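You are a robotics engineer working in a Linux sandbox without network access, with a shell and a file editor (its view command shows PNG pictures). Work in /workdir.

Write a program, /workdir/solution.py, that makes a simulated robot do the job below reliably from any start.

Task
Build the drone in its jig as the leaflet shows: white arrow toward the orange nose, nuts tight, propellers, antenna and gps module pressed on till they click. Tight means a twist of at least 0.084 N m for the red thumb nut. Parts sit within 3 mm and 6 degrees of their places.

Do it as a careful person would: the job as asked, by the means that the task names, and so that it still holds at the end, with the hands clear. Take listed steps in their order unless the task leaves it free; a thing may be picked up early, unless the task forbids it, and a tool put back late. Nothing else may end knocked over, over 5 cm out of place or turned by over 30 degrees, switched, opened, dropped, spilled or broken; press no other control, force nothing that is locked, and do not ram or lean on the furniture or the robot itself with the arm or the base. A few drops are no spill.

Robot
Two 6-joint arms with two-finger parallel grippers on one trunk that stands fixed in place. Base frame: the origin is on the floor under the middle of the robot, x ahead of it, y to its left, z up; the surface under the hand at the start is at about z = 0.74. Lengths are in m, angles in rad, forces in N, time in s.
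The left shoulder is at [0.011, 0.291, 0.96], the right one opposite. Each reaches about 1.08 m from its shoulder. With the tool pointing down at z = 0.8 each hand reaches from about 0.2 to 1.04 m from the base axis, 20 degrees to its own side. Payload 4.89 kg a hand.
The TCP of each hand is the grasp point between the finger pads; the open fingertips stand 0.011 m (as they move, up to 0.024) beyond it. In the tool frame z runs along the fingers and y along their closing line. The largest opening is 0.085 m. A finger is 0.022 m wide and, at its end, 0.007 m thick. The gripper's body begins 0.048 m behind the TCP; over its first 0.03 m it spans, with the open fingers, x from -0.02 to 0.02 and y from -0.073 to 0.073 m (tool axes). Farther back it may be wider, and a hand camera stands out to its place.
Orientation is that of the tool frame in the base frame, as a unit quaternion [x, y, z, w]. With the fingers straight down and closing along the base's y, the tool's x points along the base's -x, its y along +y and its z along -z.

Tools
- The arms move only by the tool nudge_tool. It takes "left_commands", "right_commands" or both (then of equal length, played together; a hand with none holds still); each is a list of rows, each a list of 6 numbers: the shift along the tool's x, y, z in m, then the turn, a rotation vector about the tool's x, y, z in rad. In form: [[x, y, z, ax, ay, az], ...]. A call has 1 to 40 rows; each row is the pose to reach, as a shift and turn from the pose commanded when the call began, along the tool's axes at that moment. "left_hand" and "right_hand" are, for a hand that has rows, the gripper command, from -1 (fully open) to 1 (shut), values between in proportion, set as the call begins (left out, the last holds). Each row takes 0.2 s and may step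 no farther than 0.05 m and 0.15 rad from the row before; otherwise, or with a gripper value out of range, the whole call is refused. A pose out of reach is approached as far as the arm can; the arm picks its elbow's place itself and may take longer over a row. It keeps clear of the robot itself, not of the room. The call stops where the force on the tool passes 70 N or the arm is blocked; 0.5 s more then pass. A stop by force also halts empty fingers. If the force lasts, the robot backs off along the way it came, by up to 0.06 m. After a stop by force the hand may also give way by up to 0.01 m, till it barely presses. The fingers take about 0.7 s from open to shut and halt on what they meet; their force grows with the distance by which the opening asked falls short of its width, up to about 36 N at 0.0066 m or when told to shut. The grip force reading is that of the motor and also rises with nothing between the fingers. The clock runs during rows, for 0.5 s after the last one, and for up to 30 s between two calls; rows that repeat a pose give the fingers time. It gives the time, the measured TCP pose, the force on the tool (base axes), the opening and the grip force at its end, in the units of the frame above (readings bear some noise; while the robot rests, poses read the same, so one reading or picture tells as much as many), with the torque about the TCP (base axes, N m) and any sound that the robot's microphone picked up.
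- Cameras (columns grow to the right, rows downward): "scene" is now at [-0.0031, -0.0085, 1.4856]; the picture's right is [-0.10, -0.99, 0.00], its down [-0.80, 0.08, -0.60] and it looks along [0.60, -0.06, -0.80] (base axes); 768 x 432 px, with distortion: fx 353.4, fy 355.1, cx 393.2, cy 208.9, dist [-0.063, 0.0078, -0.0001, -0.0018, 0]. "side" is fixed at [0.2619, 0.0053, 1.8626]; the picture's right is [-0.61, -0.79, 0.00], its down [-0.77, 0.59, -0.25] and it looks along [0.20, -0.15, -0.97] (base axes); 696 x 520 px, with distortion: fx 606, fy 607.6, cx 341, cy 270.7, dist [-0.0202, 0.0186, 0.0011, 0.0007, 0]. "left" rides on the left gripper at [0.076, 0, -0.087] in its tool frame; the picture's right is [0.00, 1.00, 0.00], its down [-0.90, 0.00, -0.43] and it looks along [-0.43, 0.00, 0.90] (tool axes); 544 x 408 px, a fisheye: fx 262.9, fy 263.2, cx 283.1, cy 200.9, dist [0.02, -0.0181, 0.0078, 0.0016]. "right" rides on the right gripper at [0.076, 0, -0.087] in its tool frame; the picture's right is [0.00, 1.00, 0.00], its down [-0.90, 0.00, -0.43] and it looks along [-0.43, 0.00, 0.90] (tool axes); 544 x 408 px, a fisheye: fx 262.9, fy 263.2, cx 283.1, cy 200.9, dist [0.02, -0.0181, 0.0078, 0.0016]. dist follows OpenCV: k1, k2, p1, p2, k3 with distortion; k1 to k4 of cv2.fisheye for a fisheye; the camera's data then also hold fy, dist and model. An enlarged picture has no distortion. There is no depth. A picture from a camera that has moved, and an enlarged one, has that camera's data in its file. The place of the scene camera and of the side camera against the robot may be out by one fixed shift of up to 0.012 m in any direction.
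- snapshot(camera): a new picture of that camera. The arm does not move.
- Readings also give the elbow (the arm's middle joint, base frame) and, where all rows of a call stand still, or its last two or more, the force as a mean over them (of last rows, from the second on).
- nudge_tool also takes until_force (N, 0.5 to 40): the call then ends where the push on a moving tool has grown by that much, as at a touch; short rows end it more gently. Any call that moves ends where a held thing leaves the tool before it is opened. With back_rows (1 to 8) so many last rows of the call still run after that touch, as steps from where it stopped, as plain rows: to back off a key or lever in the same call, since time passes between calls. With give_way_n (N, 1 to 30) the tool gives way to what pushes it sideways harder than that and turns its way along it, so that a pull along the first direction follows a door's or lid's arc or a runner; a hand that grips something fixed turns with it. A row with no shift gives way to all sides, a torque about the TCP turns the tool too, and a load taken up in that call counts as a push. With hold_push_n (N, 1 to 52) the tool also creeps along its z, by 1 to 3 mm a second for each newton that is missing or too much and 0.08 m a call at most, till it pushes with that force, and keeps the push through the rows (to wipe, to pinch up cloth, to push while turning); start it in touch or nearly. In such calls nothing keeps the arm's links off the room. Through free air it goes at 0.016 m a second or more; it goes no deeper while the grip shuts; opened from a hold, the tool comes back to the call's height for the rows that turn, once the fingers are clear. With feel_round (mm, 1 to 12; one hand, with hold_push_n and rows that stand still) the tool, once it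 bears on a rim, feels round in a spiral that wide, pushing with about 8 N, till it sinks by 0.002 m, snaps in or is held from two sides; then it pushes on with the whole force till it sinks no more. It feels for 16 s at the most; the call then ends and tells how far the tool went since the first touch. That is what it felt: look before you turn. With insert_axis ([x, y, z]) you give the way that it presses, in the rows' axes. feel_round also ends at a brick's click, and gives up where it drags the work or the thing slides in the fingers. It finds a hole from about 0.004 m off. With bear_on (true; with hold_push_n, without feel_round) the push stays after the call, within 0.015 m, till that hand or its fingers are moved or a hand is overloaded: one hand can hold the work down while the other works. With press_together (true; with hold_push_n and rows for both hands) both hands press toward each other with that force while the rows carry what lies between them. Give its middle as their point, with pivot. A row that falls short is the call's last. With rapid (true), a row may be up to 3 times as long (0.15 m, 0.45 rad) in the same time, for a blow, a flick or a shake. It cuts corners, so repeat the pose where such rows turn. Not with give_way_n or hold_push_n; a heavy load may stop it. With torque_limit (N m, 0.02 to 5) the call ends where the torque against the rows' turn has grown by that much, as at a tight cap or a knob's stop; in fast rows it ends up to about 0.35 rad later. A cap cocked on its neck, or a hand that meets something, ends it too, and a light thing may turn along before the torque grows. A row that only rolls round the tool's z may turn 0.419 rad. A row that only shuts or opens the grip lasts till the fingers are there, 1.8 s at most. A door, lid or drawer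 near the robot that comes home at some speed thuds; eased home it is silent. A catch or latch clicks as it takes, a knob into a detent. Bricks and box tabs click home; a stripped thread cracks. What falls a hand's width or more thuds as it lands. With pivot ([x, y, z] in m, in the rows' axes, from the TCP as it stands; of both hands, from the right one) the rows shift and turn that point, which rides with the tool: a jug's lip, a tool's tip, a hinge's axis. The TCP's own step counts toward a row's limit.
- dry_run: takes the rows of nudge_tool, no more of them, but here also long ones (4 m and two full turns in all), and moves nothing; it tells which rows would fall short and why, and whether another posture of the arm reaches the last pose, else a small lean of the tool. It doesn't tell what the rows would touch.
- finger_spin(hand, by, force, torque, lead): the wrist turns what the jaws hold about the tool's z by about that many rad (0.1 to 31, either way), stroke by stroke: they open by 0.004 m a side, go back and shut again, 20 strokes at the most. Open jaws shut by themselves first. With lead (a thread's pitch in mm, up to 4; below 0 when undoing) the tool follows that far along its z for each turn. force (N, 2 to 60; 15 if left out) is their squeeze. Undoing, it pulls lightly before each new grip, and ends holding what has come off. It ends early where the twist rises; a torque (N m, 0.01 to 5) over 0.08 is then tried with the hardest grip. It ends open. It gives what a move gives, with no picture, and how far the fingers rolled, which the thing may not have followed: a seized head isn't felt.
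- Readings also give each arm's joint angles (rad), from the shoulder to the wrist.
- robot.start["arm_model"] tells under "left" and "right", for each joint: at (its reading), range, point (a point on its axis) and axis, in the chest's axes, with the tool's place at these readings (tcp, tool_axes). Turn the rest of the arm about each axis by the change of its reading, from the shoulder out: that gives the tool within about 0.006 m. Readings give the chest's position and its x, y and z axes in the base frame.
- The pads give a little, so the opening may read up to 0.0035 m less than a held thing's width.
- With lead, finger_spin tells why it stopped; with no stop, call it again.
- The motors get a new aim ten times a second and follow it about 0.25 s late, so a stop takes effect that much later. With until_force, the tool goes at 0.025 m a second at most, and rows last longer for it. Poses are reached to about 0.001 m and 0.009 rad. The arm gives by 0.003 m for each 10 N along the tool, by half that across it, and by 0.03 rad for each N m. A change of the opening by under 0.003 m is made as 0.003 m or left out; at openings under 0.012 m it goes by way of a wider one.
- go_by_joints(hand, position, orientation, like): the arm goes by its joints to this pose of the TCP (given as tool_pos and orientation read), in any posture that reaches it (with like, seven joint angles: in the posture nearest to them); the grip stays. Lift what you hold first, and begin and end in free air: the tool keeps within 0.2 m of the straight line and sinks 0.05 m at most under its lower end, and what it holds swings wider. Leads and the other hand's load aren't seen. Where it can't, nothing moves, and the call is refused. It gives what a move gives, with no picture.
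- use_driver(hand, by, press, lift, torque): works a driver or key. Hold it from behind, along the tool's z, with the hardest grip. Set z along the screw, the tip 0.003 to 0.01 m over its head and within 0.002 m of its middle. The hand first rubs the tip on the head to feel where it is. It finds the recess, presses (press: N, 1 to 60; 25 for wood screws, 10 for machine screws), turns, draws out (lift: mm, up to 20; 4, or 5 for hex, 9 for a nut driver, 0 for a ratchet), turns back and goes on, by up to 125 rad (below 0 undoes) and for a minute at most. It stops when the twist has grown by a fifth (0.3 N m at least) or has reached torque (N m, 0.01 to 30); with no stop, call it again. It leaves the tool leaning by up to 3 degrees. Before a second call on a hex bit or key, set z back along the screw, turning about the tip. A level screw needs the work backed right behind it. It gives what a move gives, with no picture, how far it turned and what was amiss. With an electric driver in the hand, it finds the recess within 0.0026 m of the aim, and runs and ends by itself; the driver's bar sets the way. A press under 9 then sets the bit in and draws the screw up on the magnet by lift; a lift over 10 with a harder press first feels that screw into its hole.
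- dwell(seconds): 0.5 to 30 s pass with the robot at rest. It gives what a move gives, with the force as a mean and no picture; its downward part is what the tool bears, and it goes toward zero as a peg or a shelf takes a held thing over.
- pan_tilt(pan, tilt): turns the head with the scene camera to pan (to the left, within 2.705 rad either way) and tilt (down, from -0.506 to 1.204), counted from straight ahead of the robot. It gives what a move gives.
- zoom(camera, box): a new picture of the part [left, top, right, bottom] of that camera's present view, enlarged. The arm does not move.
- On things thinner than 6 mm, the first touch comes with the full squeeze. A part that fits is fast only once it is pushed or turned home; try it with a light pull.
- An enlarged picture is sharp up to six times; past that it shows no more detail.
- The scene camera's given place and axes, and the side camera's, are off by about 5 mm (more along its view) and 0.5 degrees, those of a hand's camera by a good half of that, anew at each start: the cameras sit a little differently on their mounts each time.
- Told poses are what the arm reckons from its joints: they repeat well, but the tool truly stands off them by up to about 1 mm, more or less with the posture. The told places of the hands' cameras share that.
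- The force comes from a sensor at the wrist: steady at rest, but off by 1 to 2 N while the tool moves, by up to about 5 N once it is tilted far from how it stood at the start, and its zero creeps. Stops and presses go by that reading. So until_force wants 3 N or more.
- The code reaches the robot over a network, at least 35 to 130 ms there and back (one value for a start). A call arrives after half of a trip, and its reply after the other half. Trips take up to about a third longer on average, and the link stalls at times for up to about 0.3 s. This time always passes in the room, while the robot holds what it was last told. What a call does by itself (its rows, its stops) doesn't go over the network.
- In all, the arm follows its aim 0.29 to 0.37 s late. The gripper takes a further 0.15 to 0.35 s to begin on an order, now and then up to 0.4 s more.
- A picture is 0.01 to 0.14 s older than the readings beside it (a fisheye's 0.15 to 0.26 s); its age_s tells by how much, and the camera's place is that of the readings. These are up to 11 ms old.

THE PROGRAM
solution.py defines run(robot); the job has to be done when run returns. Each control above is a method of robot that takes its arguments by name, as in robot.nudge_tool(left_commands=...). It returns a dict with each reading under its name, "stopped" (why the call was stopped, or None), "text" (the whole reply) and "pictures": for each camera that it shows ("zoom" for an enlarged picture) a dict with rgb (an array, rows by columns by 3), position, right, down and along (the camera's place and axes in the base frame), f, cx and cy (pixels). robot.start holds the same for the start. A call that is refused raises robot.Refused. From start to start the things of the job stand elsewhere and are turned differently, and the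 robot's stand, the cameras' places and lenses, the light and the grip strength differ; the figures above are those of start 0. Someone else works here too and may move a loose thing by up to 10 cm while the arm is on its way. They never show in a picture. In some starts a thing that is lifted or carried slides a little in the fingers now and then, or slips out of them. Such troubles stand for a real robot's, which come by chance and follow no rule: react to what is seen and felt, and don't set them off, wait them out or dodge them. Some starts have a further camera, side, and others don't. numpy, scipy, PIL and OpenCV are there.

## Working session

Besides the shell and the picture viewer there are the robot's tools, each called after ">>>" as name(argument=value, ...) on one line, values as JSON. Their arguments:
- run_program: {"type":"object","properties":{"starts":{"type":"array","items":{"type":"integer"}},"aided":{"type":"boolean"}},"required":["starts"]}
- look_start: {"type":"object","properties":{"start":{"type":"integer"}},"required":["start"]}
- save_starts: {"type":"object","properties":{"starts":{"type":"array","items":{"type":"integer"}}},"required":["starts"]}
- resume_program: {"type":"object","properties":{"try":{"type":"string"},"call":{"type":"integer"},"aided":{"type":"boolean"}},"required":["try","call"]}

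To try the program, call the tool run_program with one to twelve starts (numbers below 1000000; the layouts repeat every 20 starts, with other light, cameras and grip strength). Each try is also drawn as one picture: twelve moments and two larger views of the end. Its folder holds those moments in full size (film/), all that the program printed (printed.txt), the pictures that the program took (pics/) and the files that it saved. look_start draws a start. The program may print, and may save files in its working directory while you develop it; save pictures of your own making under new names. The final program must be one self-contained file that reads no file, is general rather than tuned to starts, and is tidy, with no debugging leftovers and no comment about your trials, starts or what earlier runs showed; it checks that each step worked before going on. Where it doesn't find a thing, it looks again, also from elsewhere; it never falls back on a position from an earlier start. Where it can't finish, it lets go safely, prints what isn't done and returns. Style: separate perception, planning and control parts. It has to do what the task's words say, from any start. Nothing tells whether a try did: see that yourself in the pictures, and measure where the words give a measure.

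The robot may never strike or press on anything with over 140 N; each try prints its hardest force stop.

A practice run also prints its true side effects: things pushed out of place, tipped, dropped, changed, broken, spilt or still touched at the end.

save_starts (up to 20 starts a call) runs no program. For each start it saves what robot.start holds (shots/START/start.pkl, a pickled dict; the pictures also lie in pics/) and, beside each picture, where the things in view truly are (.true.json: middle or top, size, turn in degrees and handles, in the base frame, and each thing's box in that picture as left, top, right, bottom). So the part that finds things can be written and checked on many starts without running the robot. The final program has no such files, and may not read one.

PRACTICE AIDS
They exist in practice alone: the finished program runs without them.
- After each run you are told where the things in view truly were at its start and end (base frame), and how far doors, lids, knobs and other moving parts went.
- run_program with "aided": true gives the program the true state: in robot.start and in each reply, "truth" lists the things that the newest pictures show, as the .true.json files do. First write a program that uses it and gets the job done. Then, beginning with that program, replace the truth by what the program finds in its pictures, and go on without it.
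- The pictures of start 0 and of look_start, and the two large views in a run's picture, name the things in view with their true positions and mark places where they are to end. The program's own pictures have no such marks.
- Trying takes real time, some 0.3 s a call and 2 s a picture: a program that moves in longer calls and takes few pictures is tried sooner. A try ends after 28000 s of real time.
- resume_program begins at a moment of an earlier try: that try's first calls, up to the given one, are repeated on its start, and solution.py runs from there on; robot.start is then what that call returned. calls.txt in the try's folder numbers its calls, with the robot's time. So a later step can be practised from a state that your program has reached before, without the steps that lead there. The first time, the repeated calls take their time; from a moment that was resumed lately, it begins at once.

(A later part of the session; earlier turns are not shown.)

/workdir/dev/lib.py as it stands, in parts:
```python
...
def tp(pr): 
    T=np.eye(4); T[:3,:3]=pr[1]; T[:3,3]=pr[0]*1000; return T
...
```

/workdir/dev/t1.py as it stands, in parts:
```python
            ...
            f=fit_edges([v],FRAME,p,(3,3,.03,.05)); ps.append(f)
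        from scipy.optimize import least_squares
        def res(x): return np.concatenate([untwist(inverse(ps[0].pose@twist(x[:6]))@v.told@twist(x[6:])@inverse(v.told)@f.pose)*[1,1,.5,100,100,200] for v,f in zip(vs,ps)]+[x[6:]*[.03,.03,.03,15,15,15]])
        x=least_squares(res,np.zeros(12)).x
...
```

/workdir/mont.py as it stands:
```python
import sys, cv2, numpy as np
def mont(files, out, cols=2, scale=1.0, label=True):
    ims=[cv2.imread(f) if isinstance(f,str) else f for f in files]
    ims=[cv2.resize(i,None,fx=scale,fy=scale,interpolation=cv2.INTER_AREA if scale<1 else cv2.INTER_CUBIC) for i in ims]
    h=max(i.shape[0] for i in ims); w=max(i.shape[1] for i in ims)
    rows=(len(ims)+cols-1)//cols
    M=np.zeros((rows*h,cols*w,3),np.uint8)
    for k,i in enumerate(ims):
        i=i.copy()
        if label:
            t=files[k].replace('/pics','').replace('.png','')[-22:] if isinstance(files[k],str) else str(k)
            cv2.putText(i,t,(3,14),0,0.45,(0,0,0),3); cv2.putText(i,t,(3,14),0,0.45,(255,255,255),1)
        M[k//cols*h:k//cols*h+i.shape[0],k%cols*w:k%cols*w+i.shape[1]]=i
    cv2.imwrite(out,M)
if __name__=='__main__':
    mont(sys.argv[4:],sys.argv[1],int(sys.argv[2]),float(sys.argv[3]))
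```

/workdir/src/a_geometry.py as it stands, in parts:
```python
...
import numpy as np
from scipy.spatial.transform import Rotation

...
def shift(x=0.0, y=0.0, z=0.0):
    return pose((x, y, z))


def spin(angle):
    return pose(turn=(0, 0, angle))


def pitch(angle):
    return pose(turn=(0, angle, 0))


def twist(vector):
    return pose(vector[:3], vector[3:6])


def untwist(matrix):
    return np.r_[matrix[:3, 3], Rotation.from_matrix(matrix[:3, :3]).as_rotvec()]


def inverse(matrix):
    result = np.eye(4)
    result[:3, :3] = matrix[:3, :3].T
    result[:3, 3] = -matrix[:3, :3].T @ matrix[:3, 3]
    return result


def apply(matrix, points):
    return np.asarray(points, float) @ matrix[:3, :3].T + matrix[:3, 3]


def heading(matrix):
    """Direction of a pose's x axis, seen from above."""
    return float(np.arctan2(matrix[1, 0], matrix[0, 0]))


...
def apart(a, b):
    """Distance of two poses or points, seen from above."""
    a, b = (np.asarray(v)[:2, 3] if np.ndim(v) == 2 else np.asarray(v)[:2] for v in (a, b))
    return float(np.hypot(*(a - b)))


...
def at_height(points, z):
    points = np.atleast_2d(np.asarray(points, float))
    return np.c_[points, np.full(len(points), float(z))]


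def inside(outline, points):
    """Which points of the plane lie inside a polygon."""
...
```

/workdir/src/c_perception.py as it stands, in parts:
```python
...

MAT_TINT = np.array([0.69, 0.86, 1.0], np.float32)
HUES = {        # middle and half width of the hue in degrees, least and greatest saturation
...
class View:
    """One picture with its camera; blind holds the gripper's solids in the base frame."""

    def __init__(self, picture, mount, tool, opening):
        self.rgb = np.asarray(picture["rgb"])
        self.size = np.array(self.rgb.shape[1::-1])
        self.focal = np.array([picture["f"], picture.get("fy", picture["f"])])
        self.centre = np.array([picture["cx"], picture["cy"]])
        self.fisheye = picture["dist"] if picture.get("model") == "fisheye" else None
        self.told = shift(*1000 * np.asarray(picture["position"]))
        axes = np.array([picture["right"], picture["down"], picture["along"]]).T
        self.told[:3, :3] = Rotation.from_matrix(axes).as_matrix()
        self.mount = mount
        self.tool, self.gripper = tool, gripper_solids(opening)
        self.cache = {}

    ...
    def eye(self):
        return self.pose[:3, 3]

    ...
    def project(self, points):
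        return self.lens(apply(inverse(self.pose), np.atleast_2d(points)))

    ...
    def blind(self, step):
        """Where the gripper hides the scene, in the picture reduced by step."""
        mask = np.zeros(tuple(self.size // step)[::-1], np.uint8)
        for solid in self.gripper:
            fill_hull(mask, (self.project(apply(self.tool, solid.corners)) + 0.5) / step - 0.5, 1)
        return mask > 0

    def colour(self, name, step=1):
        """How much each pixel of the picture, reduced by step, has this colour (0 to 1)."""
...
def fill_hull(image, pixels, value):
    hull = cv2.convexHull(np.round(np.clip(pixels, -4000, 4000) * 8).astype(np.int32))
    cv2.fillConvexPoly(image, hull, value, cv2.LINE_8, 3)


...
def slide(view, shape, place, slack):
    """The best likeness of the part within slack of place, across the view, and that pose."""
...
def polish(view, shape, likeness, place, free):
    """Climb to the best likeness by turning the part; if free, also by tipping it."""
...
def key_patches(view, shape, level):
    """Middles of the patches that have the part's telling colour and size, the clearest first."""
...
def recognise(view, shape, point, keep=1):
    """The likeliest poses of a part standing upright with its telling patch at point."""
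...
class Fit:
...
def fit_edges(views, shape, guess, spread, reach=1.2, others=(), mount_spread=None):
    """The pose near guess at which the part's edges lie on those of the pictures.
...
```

View /tmp/a.png

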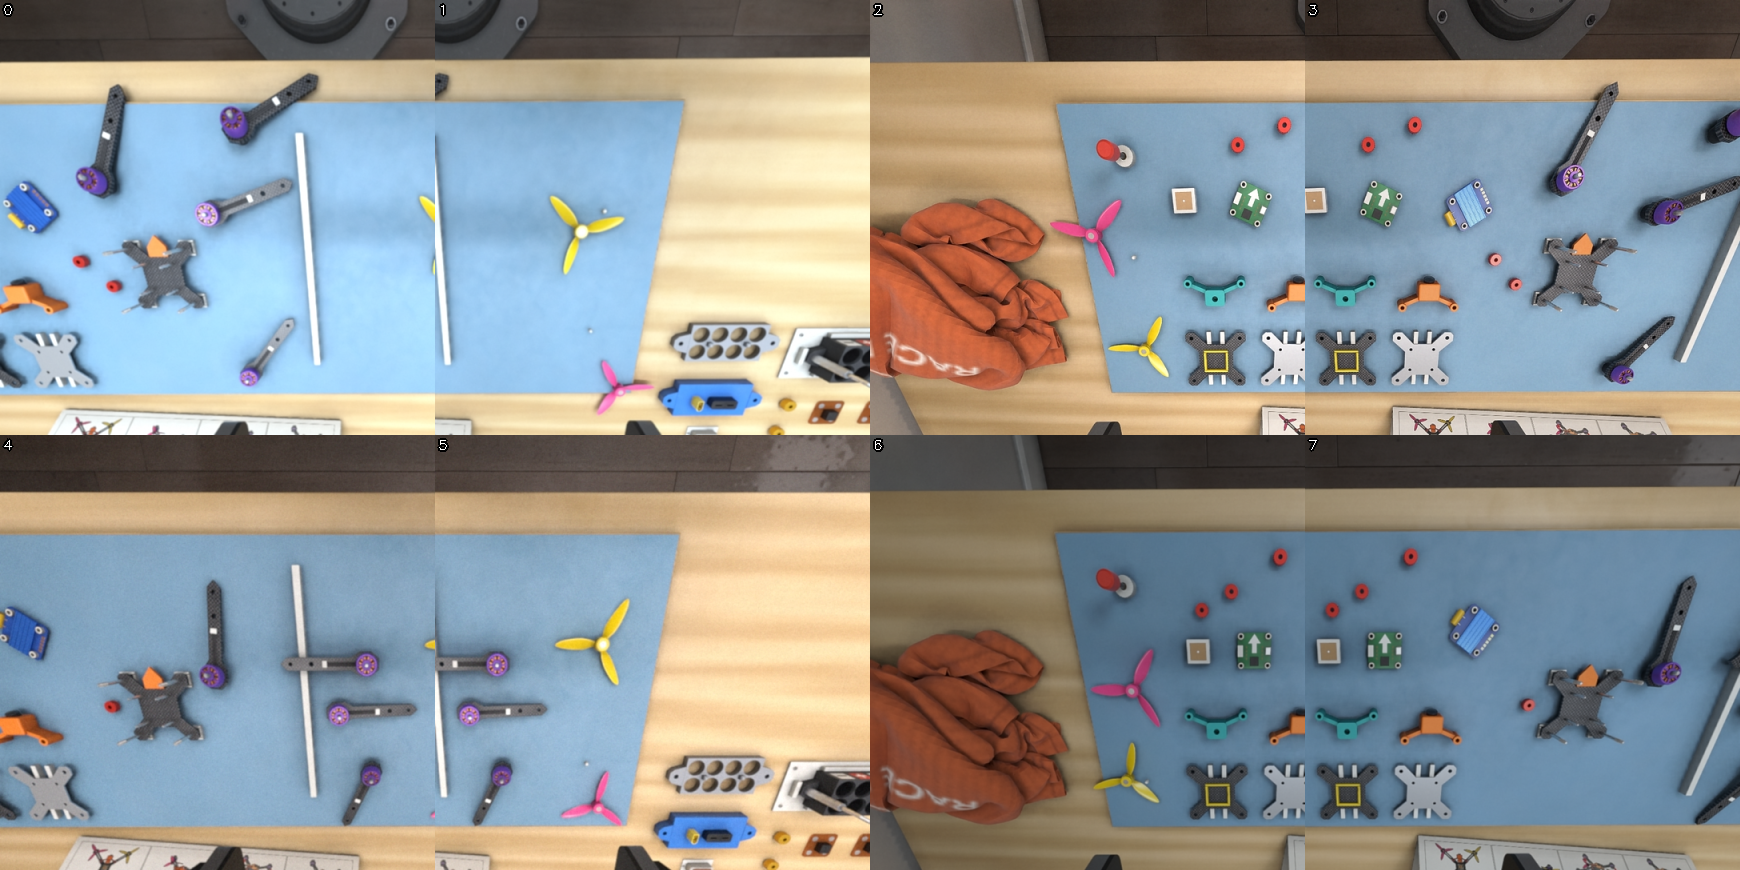

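View /tmp/b.png

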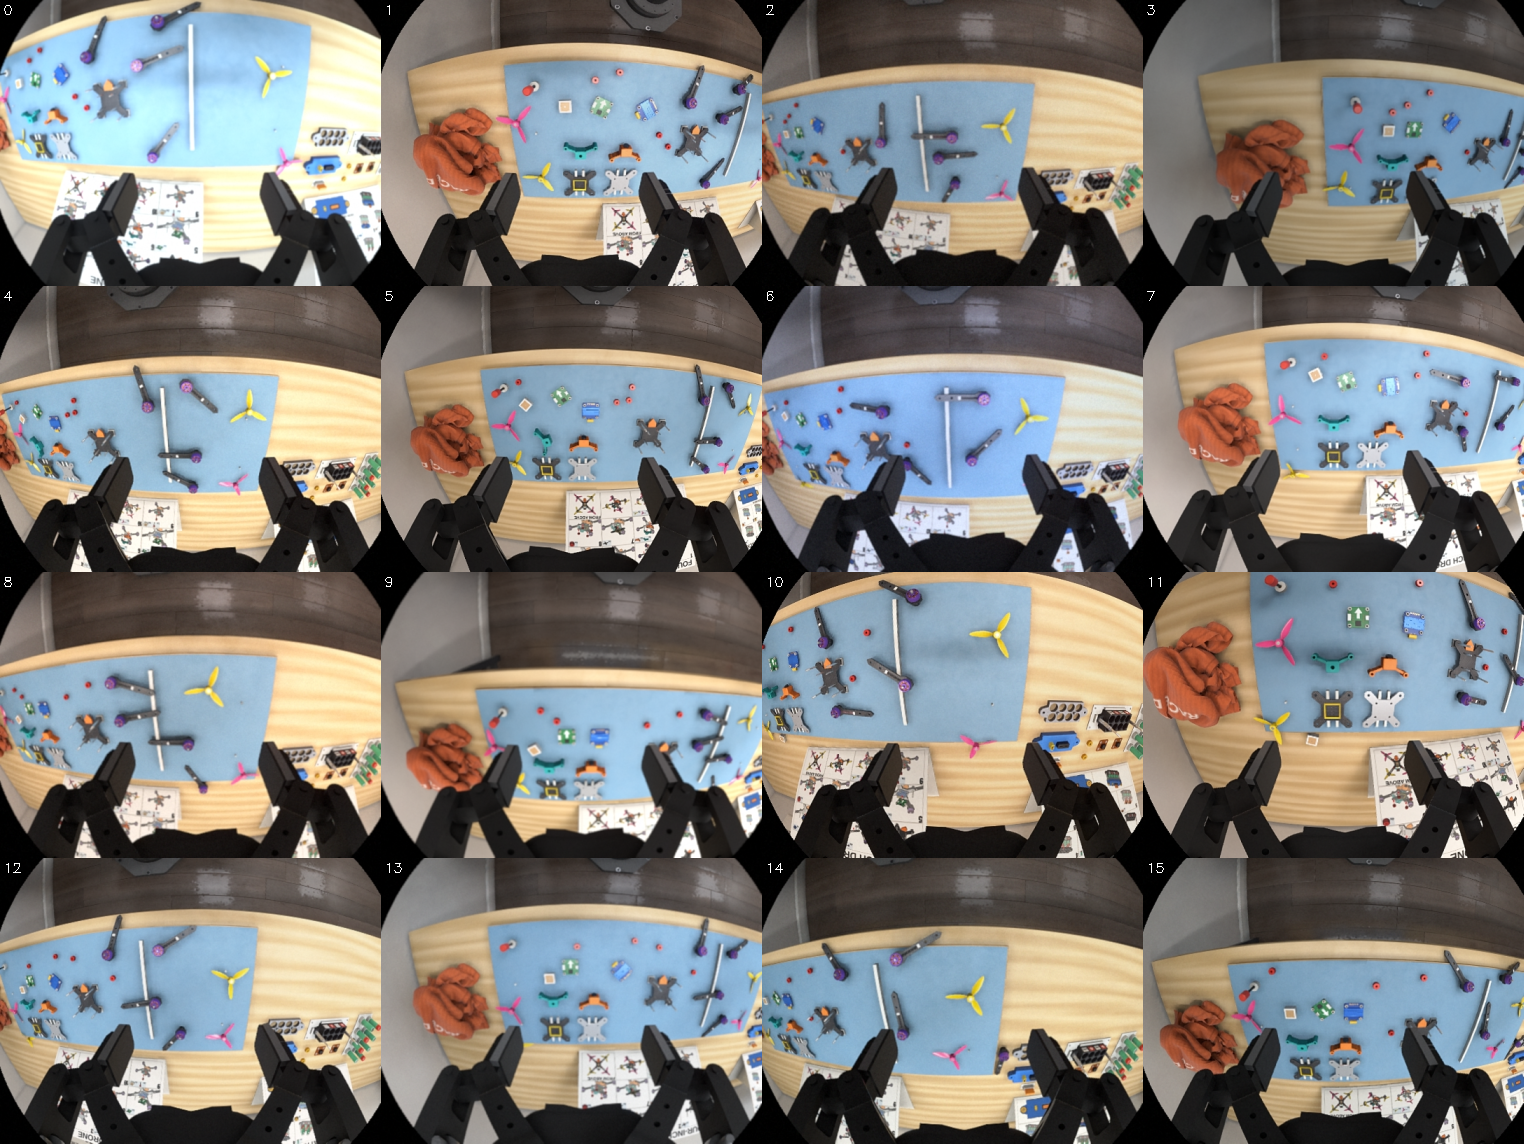

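```bash
cd /workdir; df -h . | tail -1; du -sh runs/*; cat runs/007_start0/printed.txt | head -40 | cut -c1-700; cat runs/006_start0/pics/0*zoom.json | head -c 900
```

```text
/dev/vda        252G  1.7G   80G   3% /
13M	runs/002_start0
11M	runs/003_start0
66M	runs/004_start0
28M	runs/005_start0
23M	runs/006_start0
23M	runs/006_start1
24M	runs/006_start2
24M	runs/006_start3
6.2M	runs/007_start0
start [-0.7, 0.0, 0.2] [-6, 2, 2] [43 84 58 38 76 41] 2.1
dwell [-0.4, -0.3, 0.4] [-2, -2, 2] [41 82 59 43 73 39] 3.2
dwell [-0.4, -0.3, 0.4] [-2, -2, 2] [41 82 59 43 73 39] 4.3
dwell [-0.4, -0.3, 0.4] [-2, -2, 2] [41 82 59 43 73 39] 5.3
zero [-0.4, -0.3, 0.4] [-2, -2, 2] [41 82 59 43 73 39] 6.2
zero [-0.4, -0.3, 0.4] [-2, -2, 2] [41 82 59 43 73 39] 7.1
zero [-0.4, -0.3, 0.4] [-2, -2, 2] [41 82 59 43 73 39] 8.0
+x.2 [0.7, -0.4, 0.3] [-2, 0, 2] [41 84 58 42 73 39] 8.9
+x.2 [0.8, -0.4, 0.3] [-2, -2, 2] [41 84 58 42 73 39] 9.8
+x.2 [0.8, -0.4, 0.3] [-2, -2, 2] [41 84 58 42 73 39] 10.7
+x.2 [0.8, -0.4, 0.3] [-2, -2, 2] [41 84 58 42 73 39] 11.6
+x.2 [0.8, -0.4, 0.3] [-2, -2, 2] [41 84 58 42 73 39] 12.5
+x.2 [1.7, -0.3, 0.2] [-2, 0, 2] [39 86 54 42 73 39] 13.4
+x.2 [1.7, -0.3, 0.3] [-2, -2, 2] [39 86 54 42 73 39] 14.3
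+x.2 [1.7, -0.3, 0.3] [-2, -2, 2] [39 86 54 42 73 39] 15.2
-x.2 [1.7, -0.3, 0.3] [-2, -2, 2] [39 86 54 42 73 39] 16.1
-x.2 [1.7, -0.3, 0.3] [-2, -2, 2] [39 86 54 42 73 39] 17.0
-x.2 [1.7, -0.3, 0.3] [-2, -2, 2] [39 86 54 42 73 39] 17.9
-x.2 [0.7, -0.3, 0.4] [-2, -2, 2] [41 84 58 42 73 39] 18.8
-x.2 [0.7, -0.3, 0.4] [-2, -2, 2] [41 84 58 42 73 39] 19.7
-x.2 [0.7, -0.3, 0.4] [-2, -2, 2] [41 84 58 42 73 39] 20.6
-x.2 [0.7, -0.3, 0.4] [-2, -2, 2] [41 84 58 42 73 39] 21.5
-x.2 [0.7, -0.3, 0.4] [-2, -2, 2] [41 84 58 42 73 39] 22.4
+y.5 [0.0, -0.2, 0.2] [-2, -2, 2] [41 82 59 43 73 39] 23.3
+y.5 [-0.1, 0.8, 0.2] [-2, 0, 2] [43 84 58 42 74 41] 24.2
+y.5 [-0.1, 0.8, 0.2] [-2, -2, 2] [43 84 58 42 73 41] 25.1
+y.5 [-0.1, 1.7, 0.4] [-2, 0, 2] [44 86 56 42 74 43] 26.0
-y.5 [0.0, 0.6, 0.3] [-2, -2, 2] [43 84 58 42 73 41] 26.9
-y.5 [-0.1, 0.6, 0.3] [-2, -2, 2] [43 84 58 42 73 41] 27.8
-y.5 [-0.3, -0.3, 0.3] [-2, -2, 2] [41 82 59 43 73 39] 28.7
-y.5 [-0.4, -0.3, 0.3] [-2, -2, 2] [41 82 59 43 73 39] 29.6
down5 [0.0, -0.2, -4.5] [-2, -2, 2] [41 89 65 54 73 39] 30.7
down5 [-0.3, -0.3, -9.6] [-2, 0, 2] [41 96 70 66 73 39] 31.8
down5 [-0.1, -0.2, -15.0] [-2, -2, 2] [41  3 75 80 73 39] 32.9
down5 [-0.2, -0.2, -20.2] [-2, 0, 2] [41 10 80 90 73 39] 34.0
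down5 [0.0, -0.2, -25.0] [-2, -2, 2] [41 17 85  3 73 39] 35.1
up25 [0.2, -0.3, 0.0] [-2, -2, 2] [41 84 58 43 73 39] 36.2
down25 [0.3, -0.3, -25.0] [-2, 0, 2] [41 19 84  3 73 39] 37.9
up25 [0.2, -0.4, 0.3] [-2, -2, 2] [41 84 59 43 73 39] 39.0
down25 [0.3, -0.4, -24.9] [-2, 0, 2] [41 17 84  3 73 39] 40.7
{"position": [0.5137, 0.1317, 1.1773], "right": [-0.001, 1.0, 0.0003], "down": [0.902, 0.0008, 0.4318], "along": [0.4318, 0.0007, -0.902], "f": 421.7, "cx": 462.3, "cy": 448.9, "age_s": 0.23}{"position": [0.5137, 0.1317, 1.1773], "right": [-0.001, 1.0, 0.0003], "down": [0.902, 0.0008, 0.4318], "along": [0.4318, 0.0007, -0.902], "f": 422.0, "cx": 81.7, "cy": 448.8, "age_s": 0.253}{"position": [0.5129, -0.3681, 1.1774], "right": [-0.0017, 1.0, -0.0018], "down": [0.9018, 0.0023, 0.4321], "along": [0.4321, -0.001, -0.9018], "f": 421.7, "cx": 462.3, "cy": 448.9, "age_s": 0.198}{"position": [0.5129, -0.3681, 1.1774], "right": [-0.0017, 1.0, -0.0018], "down": [0.9018, 0.0023, 0.4321], "along": [0.4321, -0.001, -0.9018], "f": 422.0, "cx": 81.7, "cy": 448.8, "age_s": 0.221}{"position": [0.5564, -0.0811, 0.9522], "right": [0.9997, -0.0255, 0.0008], "down": [-0.0235, -0.9042, 0.4264], "along": [-0.
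```

```bash
cd /workdir; python3 - <<'E'
import re
s=open('src/c_perception.py').read()
s=s.replace('''    """One picture with its camera; blind holds the gripper's solids in the base frame."""

    def __init__(self, picture, mount, tool, opening):''','''    """One picture with its camera, and the gripper that stands in front of it."""

    def __init__(self, picture, mount, tool, opening, bias=(0, 0, 0)):''')
s=s.replace('''self.told = shift(*1000 * np.asarray(picture["position"]))''','''self.told = shift(*1000 * np.asarray(picture["position"]) + bias)''')
s+='''

def locate(views, shape, guess, slack, others=(), spread=(2, 3, 0.1, 0.05)):
    """The exact pose of a part that lies within slack of guess."""
    view = views[-1]
    likeness, rough = polish(view, shape, *slide(view, shape, guess, slack), free=len(shape.leans) > 1)
    if likeness < LEAST_LIKENESS:
        return Fit(guess, 0.0, 0)
    pivot = np.array(shape.key_point)
    level = shift(*apply(rough, pivot)) @ spin(heading(rough))
    starts = [rough] + [level @ pitch(a) @ shift(*-pivot) for a in shape.leans]
    fits = [fit_edges(views, shape, start, spread, 2.0, others) for start in starts]
    return max(fits, key=lambda fit: fit.support)


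def calibrate(views, guess):
    """The base plate's pose and the camera's mount, from pictures taken all around the plate."""
    seen = []
    for view in views:
        _, rough = polish(view, FRAME, *slide(view, FRAME, guess, 12), free=False)
        seen.append(fit_edges([view], FRAME, rough, (3, 3, 0.03, 0.05)).pose)

    def misfit(x):
        back = inverse(seen[0] @ twist(x[:6]))
        gaps = [untwist(back @ view.told @ twist(x[6:]) @ inverse(view.pose) @ place)
                for view, place in zip(views, seen)]
        return np.r_[(np.array(gaps) * [1, 1, 0.5, 100, 100, 200]).ravel(), x[6:] * np.repeat([0.03, 15], 3)]

    x = least_squares(misfit, np.zeros(12)).x
    for view in views:
        view.mount = twist(x[6:])
    return fit_edges(views, FRAME, seen[0] @ twist(x[:6]), (3, 3, 0.002, 0.05), 0.5, mount_spread=(3, 0.006))


# The bench: the mat, the parts on and around it, and whatever else stands there.

@dataclass(eq=False)
class Item:
    shape: Shape
    pose: np.ndarray
    mounted: bool = False

    @property
    def key(self):
        return apply(self.pose, self.shape.key_point)


def grid(low, high, cell):
    """Middles of the cells of a map, indexed by x and y."""
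    return np.stack(np.meshgrid(*(np.arange(a, b, cell) for a, b in zip(low, high)), indexing="ij"), axis=-1)


def sample(image, pixels):
    columns, rows = np.clip(np.round(pixels), 0, np.array(image.shape[::-1]) - 1).astype(int).T
    return image[rows, columns]


def find_mat(views):
    """The four corners of the blue mat, or None."""
    cells = grid((150, -1000), (1300, 1000), 4.0)
    points, blue = at_height(cells.reshape(-1, 2), MAT_Z), np.zeros(cells.shape[:2], bool)
    for view in views:
        pixels = view.project(points)
        blue |= (view.covers(pixels) & (sample(view.colour("mat"), pixels) > 0.5)).reshape(blue.shape)
    blue = cv2.morphologyEx(blue.astype(np.uint8), cv2.MORPH_OPEN, np.ones((5, 5)))
    count, labels, stats, _ = cv2.connectedComponentsWithStats(cv2.morphologyEx(blue, cv2.MORPH_CLOSE, np.ones((9, 9))))
    if count < 2 or stats[1:, cv2.CC_STAT_AREA].max() < 3000:
        return None
    largest = labels == 1 + stats[1:, cv2.CC_STAT_AREA].argmax()
    return cv2.boxPoints(cv2.minAreaRect(cells[largest].astype(np.float32))).astype(float)


def find_items(views, shape, known, allowed):
    """Parts of this shape that aren't among the known items, with their likeness, the best first."""
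    def is_new(point, items):
        return all(apart(point, item.key) > 0.8 * max(shape.key_radius, item.shape.key_radius) + 2 for item in items)

    sightings = []
    for view in views:
        points = [point for _, point in key_patches(view, shape, MAT_Z) if allowed(point) and is_new(point, known)]
        for point in points[:shape.count + 2]:
            sightings += recognise(view, shape, point)
    found = []
    for likeness, place in sorted(sightings, key=lambda sighting: -sighting[0]):
        item = Item(shape, place)
        if likeness > LEAST_LIKENESS and is_new(item.key, known + [other for _, other in found]):
            found.append((likeness, item))
    return found


class Bench:
    """What is where: the items, and a map of the heights around them."""

    CELL = 2.0

    def __init__(self, mat):
        self.mat, self.items = mat, []
        self.low = mat.min(axis=0) - 220
        self.cells = grid(self.low, mat.max(axis=0) + 220, self.CELL)
        self.on_mat = inside(mat, self.cells.reshape(-1, 2)).reshape(self.cells.shape[:2])
        self.floor = np.where(self.on_mat, MAT_Z, TABLE_Z).astype(np.float32)
        self.clutter = np.zeros(self.floor.shape, bool)

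    def near_mat(self, point):
        return cv2.pointPolygonTest(self.mat.astype(np.float32), tuple(map(float, point[:2])), True) > -150

    def loose(self, shape=None):
        return [item for item in self.items if not item.mounted and shape in (None, item.shape)]

    def covers(self, besides, near):
        """Poses and solids of the other items near a pose: they may hide a part there."""
        return [(item.pose, item.shape.solids) for item in self.items
                if item is not besides and apart(item.pose, near) < 150]

    def note_clutter(self, views):
        """Mark where the pictures show neither bare mat or table nor one of the items."""
        points = np.dstack([self.cells, self.floor]).reshape(-1, 3)
        seen, bare = np.zeros(len(points), bool), np.zeros(len(points), bool)
        for view in views:
            masked = view.blind(2).astype(np.uint8)
            for item in self.items:
                for solid in item.shape.solids:
                    fill_hull(masked, view.project(apply(item.pose, solid.corners)) / 2, 1)
            pixels = view.project(points)
            shown = view.covers(pixels) & (sample(cv2.dilate(masked, np.ones((5, 5))), pixels / 2) == 0)
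            seen |= shown
            bare |= shown & (sample(view.colour("mat", 2) + view.colour("wood", 2), pixels / 2) > 0.3)
        self.clutter.flat[seen] = ~bare[seen]

    def heights(self, besides=()):
        """The height map without some items; clutter is taken to be the taller the wider it is."""
        solid = cv2.morphologyEx(self.clutter.astype(np.uint8), cv2.MORPH_OPEN, np.ones((2, 2)))
        width = cv2.distanceTransform(cv2.morphologyEx(solid, cv2.MORPH_CLOSE, np.ones((3, 3))), cv2.DIST_L2, 3)
        tallest = np.where(self.cells[..., 0] < self.mat[:, 0].min(), 0, 200)
        heights = (self.floor + np.minimum(2.5 * self.CELL * width + 3 * (width > 0), tallest)).astype(np.float32)
        layers = [apply(item.pose, solid.corners) for item in self.items if item not in besides
                  for solid in item.shape.solids]
        drawn = np.zeros_like(heights)
        for corners in sorted(layers, key=lambda corners: corners[:, 2].max()):
            fill_hull(drawn, self.index(corners)[:, ::-1], corners[:, 2].max())
        return np.maximum(heights, drawn)

    def index(self, points):
        return (points[..., :2] - self.low) / self.CELL

    def clearance(self, heights, points):
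        """How far each point stands above the height map."""
        return points[:, 2] - sample(heights, self.index(points)[:, ::-1])
'''
s=s.replace('''MAT_TINT =''','''LEAST_LIKENESS = 0.25
MAT_TINT =''',1)
open('src/c_perception.py','w').write(s)
s=open('src/a_geometry.py').read()
s=s.replace("from scipy.spatial","from scipy.optimize import least_squares\nfrom scipy.spatial")
open('src/a_geometry.py','w').write(s)
E
cd dev; cat > t2.py <<'E'
from lib import *
from scipy.spatial.transform import Rotation as R
def truth(s):
    T={}
    for c in ('scene','left','right','side'):
        try: t=json.load(open(f'/workdir/shots/{s}/pics/000_{c}.true.json'))
        except: continue
        for th in t['things']: T[(th['name'],tuple(th['centre']))]=th
    return list(T.values())
if __name__=='__main__':
  for s in range(20):
    st=pickle.load(open(f'/workdir/shots/{s}/start.pkl','rb'))
    vs=[]
    for h in ('left','right'):
        T=shift(*1000*np.array(st[h+'_tool_pos'])); T[:3,:3]=R.from_quat(st[h+'_orientation']).as_matrix()
        vs.append(View(st['pictures'][h],np.eye(4),T,85))
    m=find_mat(vs); c=[t for t in truth(s) if 'clamp' in t['name']][0]['centre']
    J=np.array(c[:2])*1000+[-115.2,180.6]
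    print(s,J.round(),(m.min(0)-J).round(),(m.max(0)-J).round())
  ims=[]
  for s in range(4):
    L=pickle.load(open(f'/workdir/runs/006_start{s}/log.pkl','rb'))
    vs=[View(e[2],np.eye(4),tp(e[3]),85) for e in L if e[0]=='survey']
    t=time.time()
    b=Bench(find_mat(vs)); print(b.mat.round().tolist())
    for sh in [FRAME]+PARTS:
        f=find_items(vs,sh,b.items,b.near_mat)
        b.items+=[i for l,i in f[:sh.count]]
        print('  ',sh.name,[(round(l,2),)+tuple(i.key[:2].round().astype(int).tolist()) for l,i in f])
    b.note_clutter(vs); H=b.heights()
    print('t',time.time()-t)
    ims.append(cv2.applyColorMap(np.clip((H-735)*3.5,0,255).astype(np.uint8),cv2.COLORMAP_TURBO))
  mont(ims,'/tmp/a.png',2,1.2)
E
python3 t2.py
```

```text
0 [ 595. -119.] [-169. -437.] [175. 435.]
1 [795. -69.] [-173. -439.] [171. 433.]
2 [695.  81.] [-173. -441.] [171. 435.]
3 [695. -69.] [-179. -439.] [170. 432.]
4 [795. -19.] [-177. -437.] [163. 431.]
5 [645.  81.] [-175. -441.] [173. 431.]
6 [695. -19.] [-173. -441.] [167. 435.]
7 [795.  31.] [-180. -446.] [175. 442.]
8 [795.  31.] [-173. -435.] [167. 433.]
9 [795.  31.] [-173. -435.] [171. 437.]
10 [695. -69.] [-169. -435.] [171. 437.]
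11 [745. -19.] [-171. -437.] [165. 427.]
12 [795. -19.] [-173. -441.] [167. 431.]
13 [ 645. -119.] [-171. -433.] [169. 431.]
14 [795.  31.] [-173. -443.] [163. 425.]
15 [745.  81.] [-171. -437.] [169. 431.]
16 [595. -19.] [-173. -437.] [171. 431.]
17 [695. -69.] [-169. -443.] [175. 433.]
18 [695.  31.] [-173. -435.] [171. 437.]
19 [645. -19.] [-175. -449.] [173. 427.]
[[426.0, 320.0], [426.0, -556.0], [774.0, -556.0], [774.0, 320.0]]
   base plate [(np.float64(0.81), 563, -121), (np.float64(0.37), 621, -290), (np.float64(0.3), 636, -272), (np.float64(0.29), 706, -619), (np.float64(0.27), 549, -615)]
   motor arm [(np.float64(0.74), 737, -35), (np.float64(0.74), 496, -168), (np.float64(0.74), 527, -34), (np.float64(0.73), 445, -6), (np.float64(0.71), 493, -151), (np.float64(0.7), 530, -50), (np.float64(0.69), 733, -21), (np.float64(0.3), 444, 7)]
   top plate [(np.float64(0.77), 719, -403)]
   clamp plate [(np.float64(0.85), 716, -298), (np.float64(0.48), 831, -209), (np.float64(0.48), 834, -155), (np.float64(0.46), 828, -311), (np.float64(0.41), 834, 65), (np.float64(0.41), 836, -10), (np.float64(0.4), 369, -701)]
   speed controller [(np.float64(0.7), 524, -255), (np.float64(0.44), 778, 393)]
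   flight controller [(np.float64(0.84), 520, -357)]
   camera pod [(np.float64(0.8), 621, -298), (np.float64(0.45), 539, -623), (np.float64(0.44), 702, -619)]
   tail mount [(np.float64(0.86), 625, -400)]
   antenna [(np.float64(0.88), 473, -492), (np.float64(0.5), 466, -372), (np.float64(0.48), 451, -328), (np.float64(0.36), 572, -172), (np.float64(0.32), 600, -206), (np.float64(0.26), 604, -154)]
   thumb nut [(np.float64(0.89), 462, -372), (np.float64(0.87), 445, -323), (np.float64(0.76), 611, -187), (np.float64(0.74), 584, -222), (np.float64(0.58), 464, -514), (np.float64(0.26), 625, -687), (np.float64(0.26), 672, -665)]
   gps module [(np.float64(0.89), 516, -431), (np.float64(0.46), 778, -286), (np.float64(0.46), 780, -71), (np.float64(0.43), 781, 46), (np.float64(0.41), 779, -175), (np.float64(0.38), 778, -186), (np.float64(0.38), 805, 370), (np.float64(0.37), 592, -633), (np.float64(0.37), 730, 444)]
   pink propeller [(np.float64(0.86), 553, -540), (np.float64(0.8), 762, 301)]
   yellow propeller [(np.float64(0.65), 698, -498), (np.float64(0.36), 550, 234)]
t 3.748521566390991
[[618.0, -504.0], [966.0, -504.0], [966.0, 364.0], [618.0, 364.0]]
   base plate [(np.float64(0.82), 762, -72), (np.float64(0.37), 816, -243), (np.float64(0.3), 830, -225)]
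   motor arm [(np.float64(0.74), 802, 145), (np.float64(0.74), 756, -1), (np.float64(0.71), 885, 182), (np.float64(0.71), 754, 24), (np.float64(0.65), 746, 175)]
   top plate [(np.float64(0.81), 915, -349)]
   clamp plate [(np.float64(0.81), 915, -262), (np.float64(0.46), 1030, -11), (np.float64(0.43), 1032, 42), (np.float64(0.41), 1033, 86), (np.float64(0.41), 1035, 120), (np.float64(0.36), 1030, -231), (np.float64(0.35), 567, 461), (np.float64(0.32), 565, -535)]
   speed controller [(np.float64(0.67), 714, -206), (np.float64(0.47), 978, 436)]
   flight controller [(np.float64(0.83), 731, -302)]
   camera pod [(np.float64(0.81), 813, -244), (np.float64(0.39), 735, -568), (np.float64(0.38), 898, -566)]
   tail mount [(np.float64(0.89), 821, -347)]
   antenna [(np.float64(0.88), 668, -441), (np.float64(0.52), 675, -327), (np.float64(0.51), 691, -357), (np.float64(0.48), 648, -281), (np.float64(0.33), 783, -90)]
   thumb nut [(np.float64(0.92), 672, -328), (np.float64(0.92), 690, -360), (np.float64(0.9), 641, -277), (np.float64(0.8), 792, -125), (np.float64(0.75), 794, -135), (np.float64(0.58), 658, -462), (np.float64(0.29), 821, -637), (np.float64(0.27), 769, -625)]
   gps module [(np.float64(0.89), 731, -366), (np.float64(0.43), 974, 97), (np.float64(0.41), 976, -120), (np.float64(0.41), 978, -16), (np.float64(0.39), 788, -582), (np.float64(0.37), 977, -250), (np.float64(0.37), 924, 479), (np.float64(0.36), 972, -259), (np.float64(0.34), 973, 19), (np.float64(0.3), 1024, 439)]
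   pink propeller [(np.float64(0.88), 773, -443), (np.float64(0.84), 931, 318)]
   yellow propeller [(np.float64(0.72), 889, -470), (np.float64(0.39), 718, 301), (np.float64(0.38), 728, 286), (np.float64(0.35), 735, 299)]
t 3.4353737831115723
[[518.0, -360.0], [866.0, -360.0], [866.0, 520.0], [518.0, 520.0]]
   base plate [(np.float64(0.84), 660, 78), (np.float64(0.36), 715, -92), (np.float64(0.36), 715, -112), (np.float64(0.25), 801, -424)]
   motor arm [(np.float64(0.75), 582, 220), (np.float64(0.71), 539, 312), (np.float64(0.69), 832, 320), (np.float64(0.66), 834, 340), (np.float64(0.64), 721, 330), (np.float64(0.34), 584, 236)]
   top plate [(np.float64(0.8), 814, -206)]
   clamp plate [(np.float64(0.81), 814, -111), (np.float64(0.48), 932, 47), (np.float64(0.47), 931, 185), (np.float64(0.46), 930, 163), (np.float64(0.44), 931, -19), (np.float64(0.44), 930, 248), (np.float64(0.4), 465, -442), (np.float64(0.38), 931, -135), (np.float64(0.35), 724, 257)]
   speed controller [(np.float64(0.55), 631, -84), (np.float64(0.47), 879, 594)]
   flight controller [(np.float64(0.85), 593, -155)]
   camera pod [(np.float64(0.82), 713, -100), (np.float64(0.4), 636, -423), (np.float64(0.39), 796, -423)]
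   tail mount [(np.float64(0.87), 711, -197)]
   antenna [(np.float64(0.89), 566, -296), (np.float64(0.44), 559, -250), (np.float64(0.38), 607, -33), (np.float64(0.36), 571, -2), (np.float64(0.36), 600, -6), (np.float64(0.31), 571, 46), (np.float64(0.3), 601, 48), (np.float64(0.26), 610, 22)]
   thumb nut [(np.float64(0.88), 553, -258), (np.float64(0.85), 606, -20), (np.float64(0.85), 566, 17), (np.float64(0.84), 600, 11), (np.float64(0.56), 555, -317)]
   gps module [(np.float64(0.92), 610, -243), (np.float64(0.42), 874, -84), (np.float64(0.41), 873, 249), (np.float64(0.4), 878, 25), (np.float64(0.39), 825, 613), (np.float64(0.38), 685, -438), (np.float64(0.37), 876, 120), (np.float64(0.33), 872, 154), (np.float64(0.32), 874, -12), (np.float64(0.3), 896, 564)]
   pink propeller [(np.float64(0.87), 671, -299), (np.float64(0.84), 833, 446), (np.float64(0.33), 669, -312)]
   yellow propeller [(np.float64(0.79), 793, -303), (np.float64(0.39), 592, 455), (np.float64(0.35), 603, 447), (np.float64(0.33), 602, 468)]
t 3.654418706893921
[[518.0, -508.0], [862.0, -508.0], [862.0, 364.0], [518.0, 364.0]]
   base plate [(np.float64(0.8), 661, -66), (np.float64(0.36), 732, -221), (np.float64(0.32), 722, -216), (np.float64(0.29), 740, -186), (np.float64(0.28), 795, -577), (np.float64(0.27), 635, -570)]
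   motor arm [(np.float64(0.76), 596, -37), (np.float64(0.74), 593, -21), (np.float64(0.72), 735, 15), (np.float64(0.7), 736, 3), (np.float64(0.7), 716, 163), (np.float64(0.65), 568, 180)]
   top plate [(np.float64(0.81), 810, -354)]
   clamp plate [(np.float64(0.82), 809, -250), (np.float64(0.47), 928, 87), (np.float64(0.47), 928, 139), (np.float64(0.47), 927, 46), (np.float64(0.43), 930, -238), (np.float64(0.42), 464, -630)]
   speed controller [(np.float64(0.71), 625, -216), (np.float64(0.47), 876, 437)]
   flight controller [(np.float64(0.85), 612, -321)]
   camera pod [(np.float64(0.82), 726, -209), (np.float64(0.45), 630, -569), (np.float64(0.45), 708, -560), (np.float64(0.42), 795, -568)]
   tail mount [(np.float64(0.88), 717, -350)]
   antenna [(np.float64(0.87), 565, -442), (np.float64(0.47), 559, -364), (np.float64(0.35), 593, -172), (np.float64(0.32), 678, 28), (np.float64(0.29), 549, -103), (np.float64(0.27), 676, -26), (np.float64(0.27), 597, -119)]
   thumb nut [(np.float64(0.89), 555, -369), (np.float64(0.81), 591, -158), (np.float64(0.79), 542, -139), (np.float64(0.77), 682, 10), (np.float64(0.57), 554, -463), (np.float64(0.28), 714, -636)]
   gps module [(np.float64(0.91), 595, -389), (np.float64(0.48), 868, -239), (np.float64(0.42), 874, 96), (np.float64(0.4), 822, 480), (np.float64(0.39), 872, -128), (np.float64(0.37), 682, -584), (np.float64(0.36), 903, 420), (np.float64(0.36), 875, -9), (np.float64(0.33), 870, 70), (np.float64(0.33), 870, -41)]
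   pink propeller [(np.float64(0.88), 691, -475), (np.float64(0.79), 803, 357)]
   yellow propeller [(np.float64(0.78), 617, 291), (np.float64(0.52), 875, -474), (np.float64(0.28), 622, 303)]
t 3.634620428085327
```

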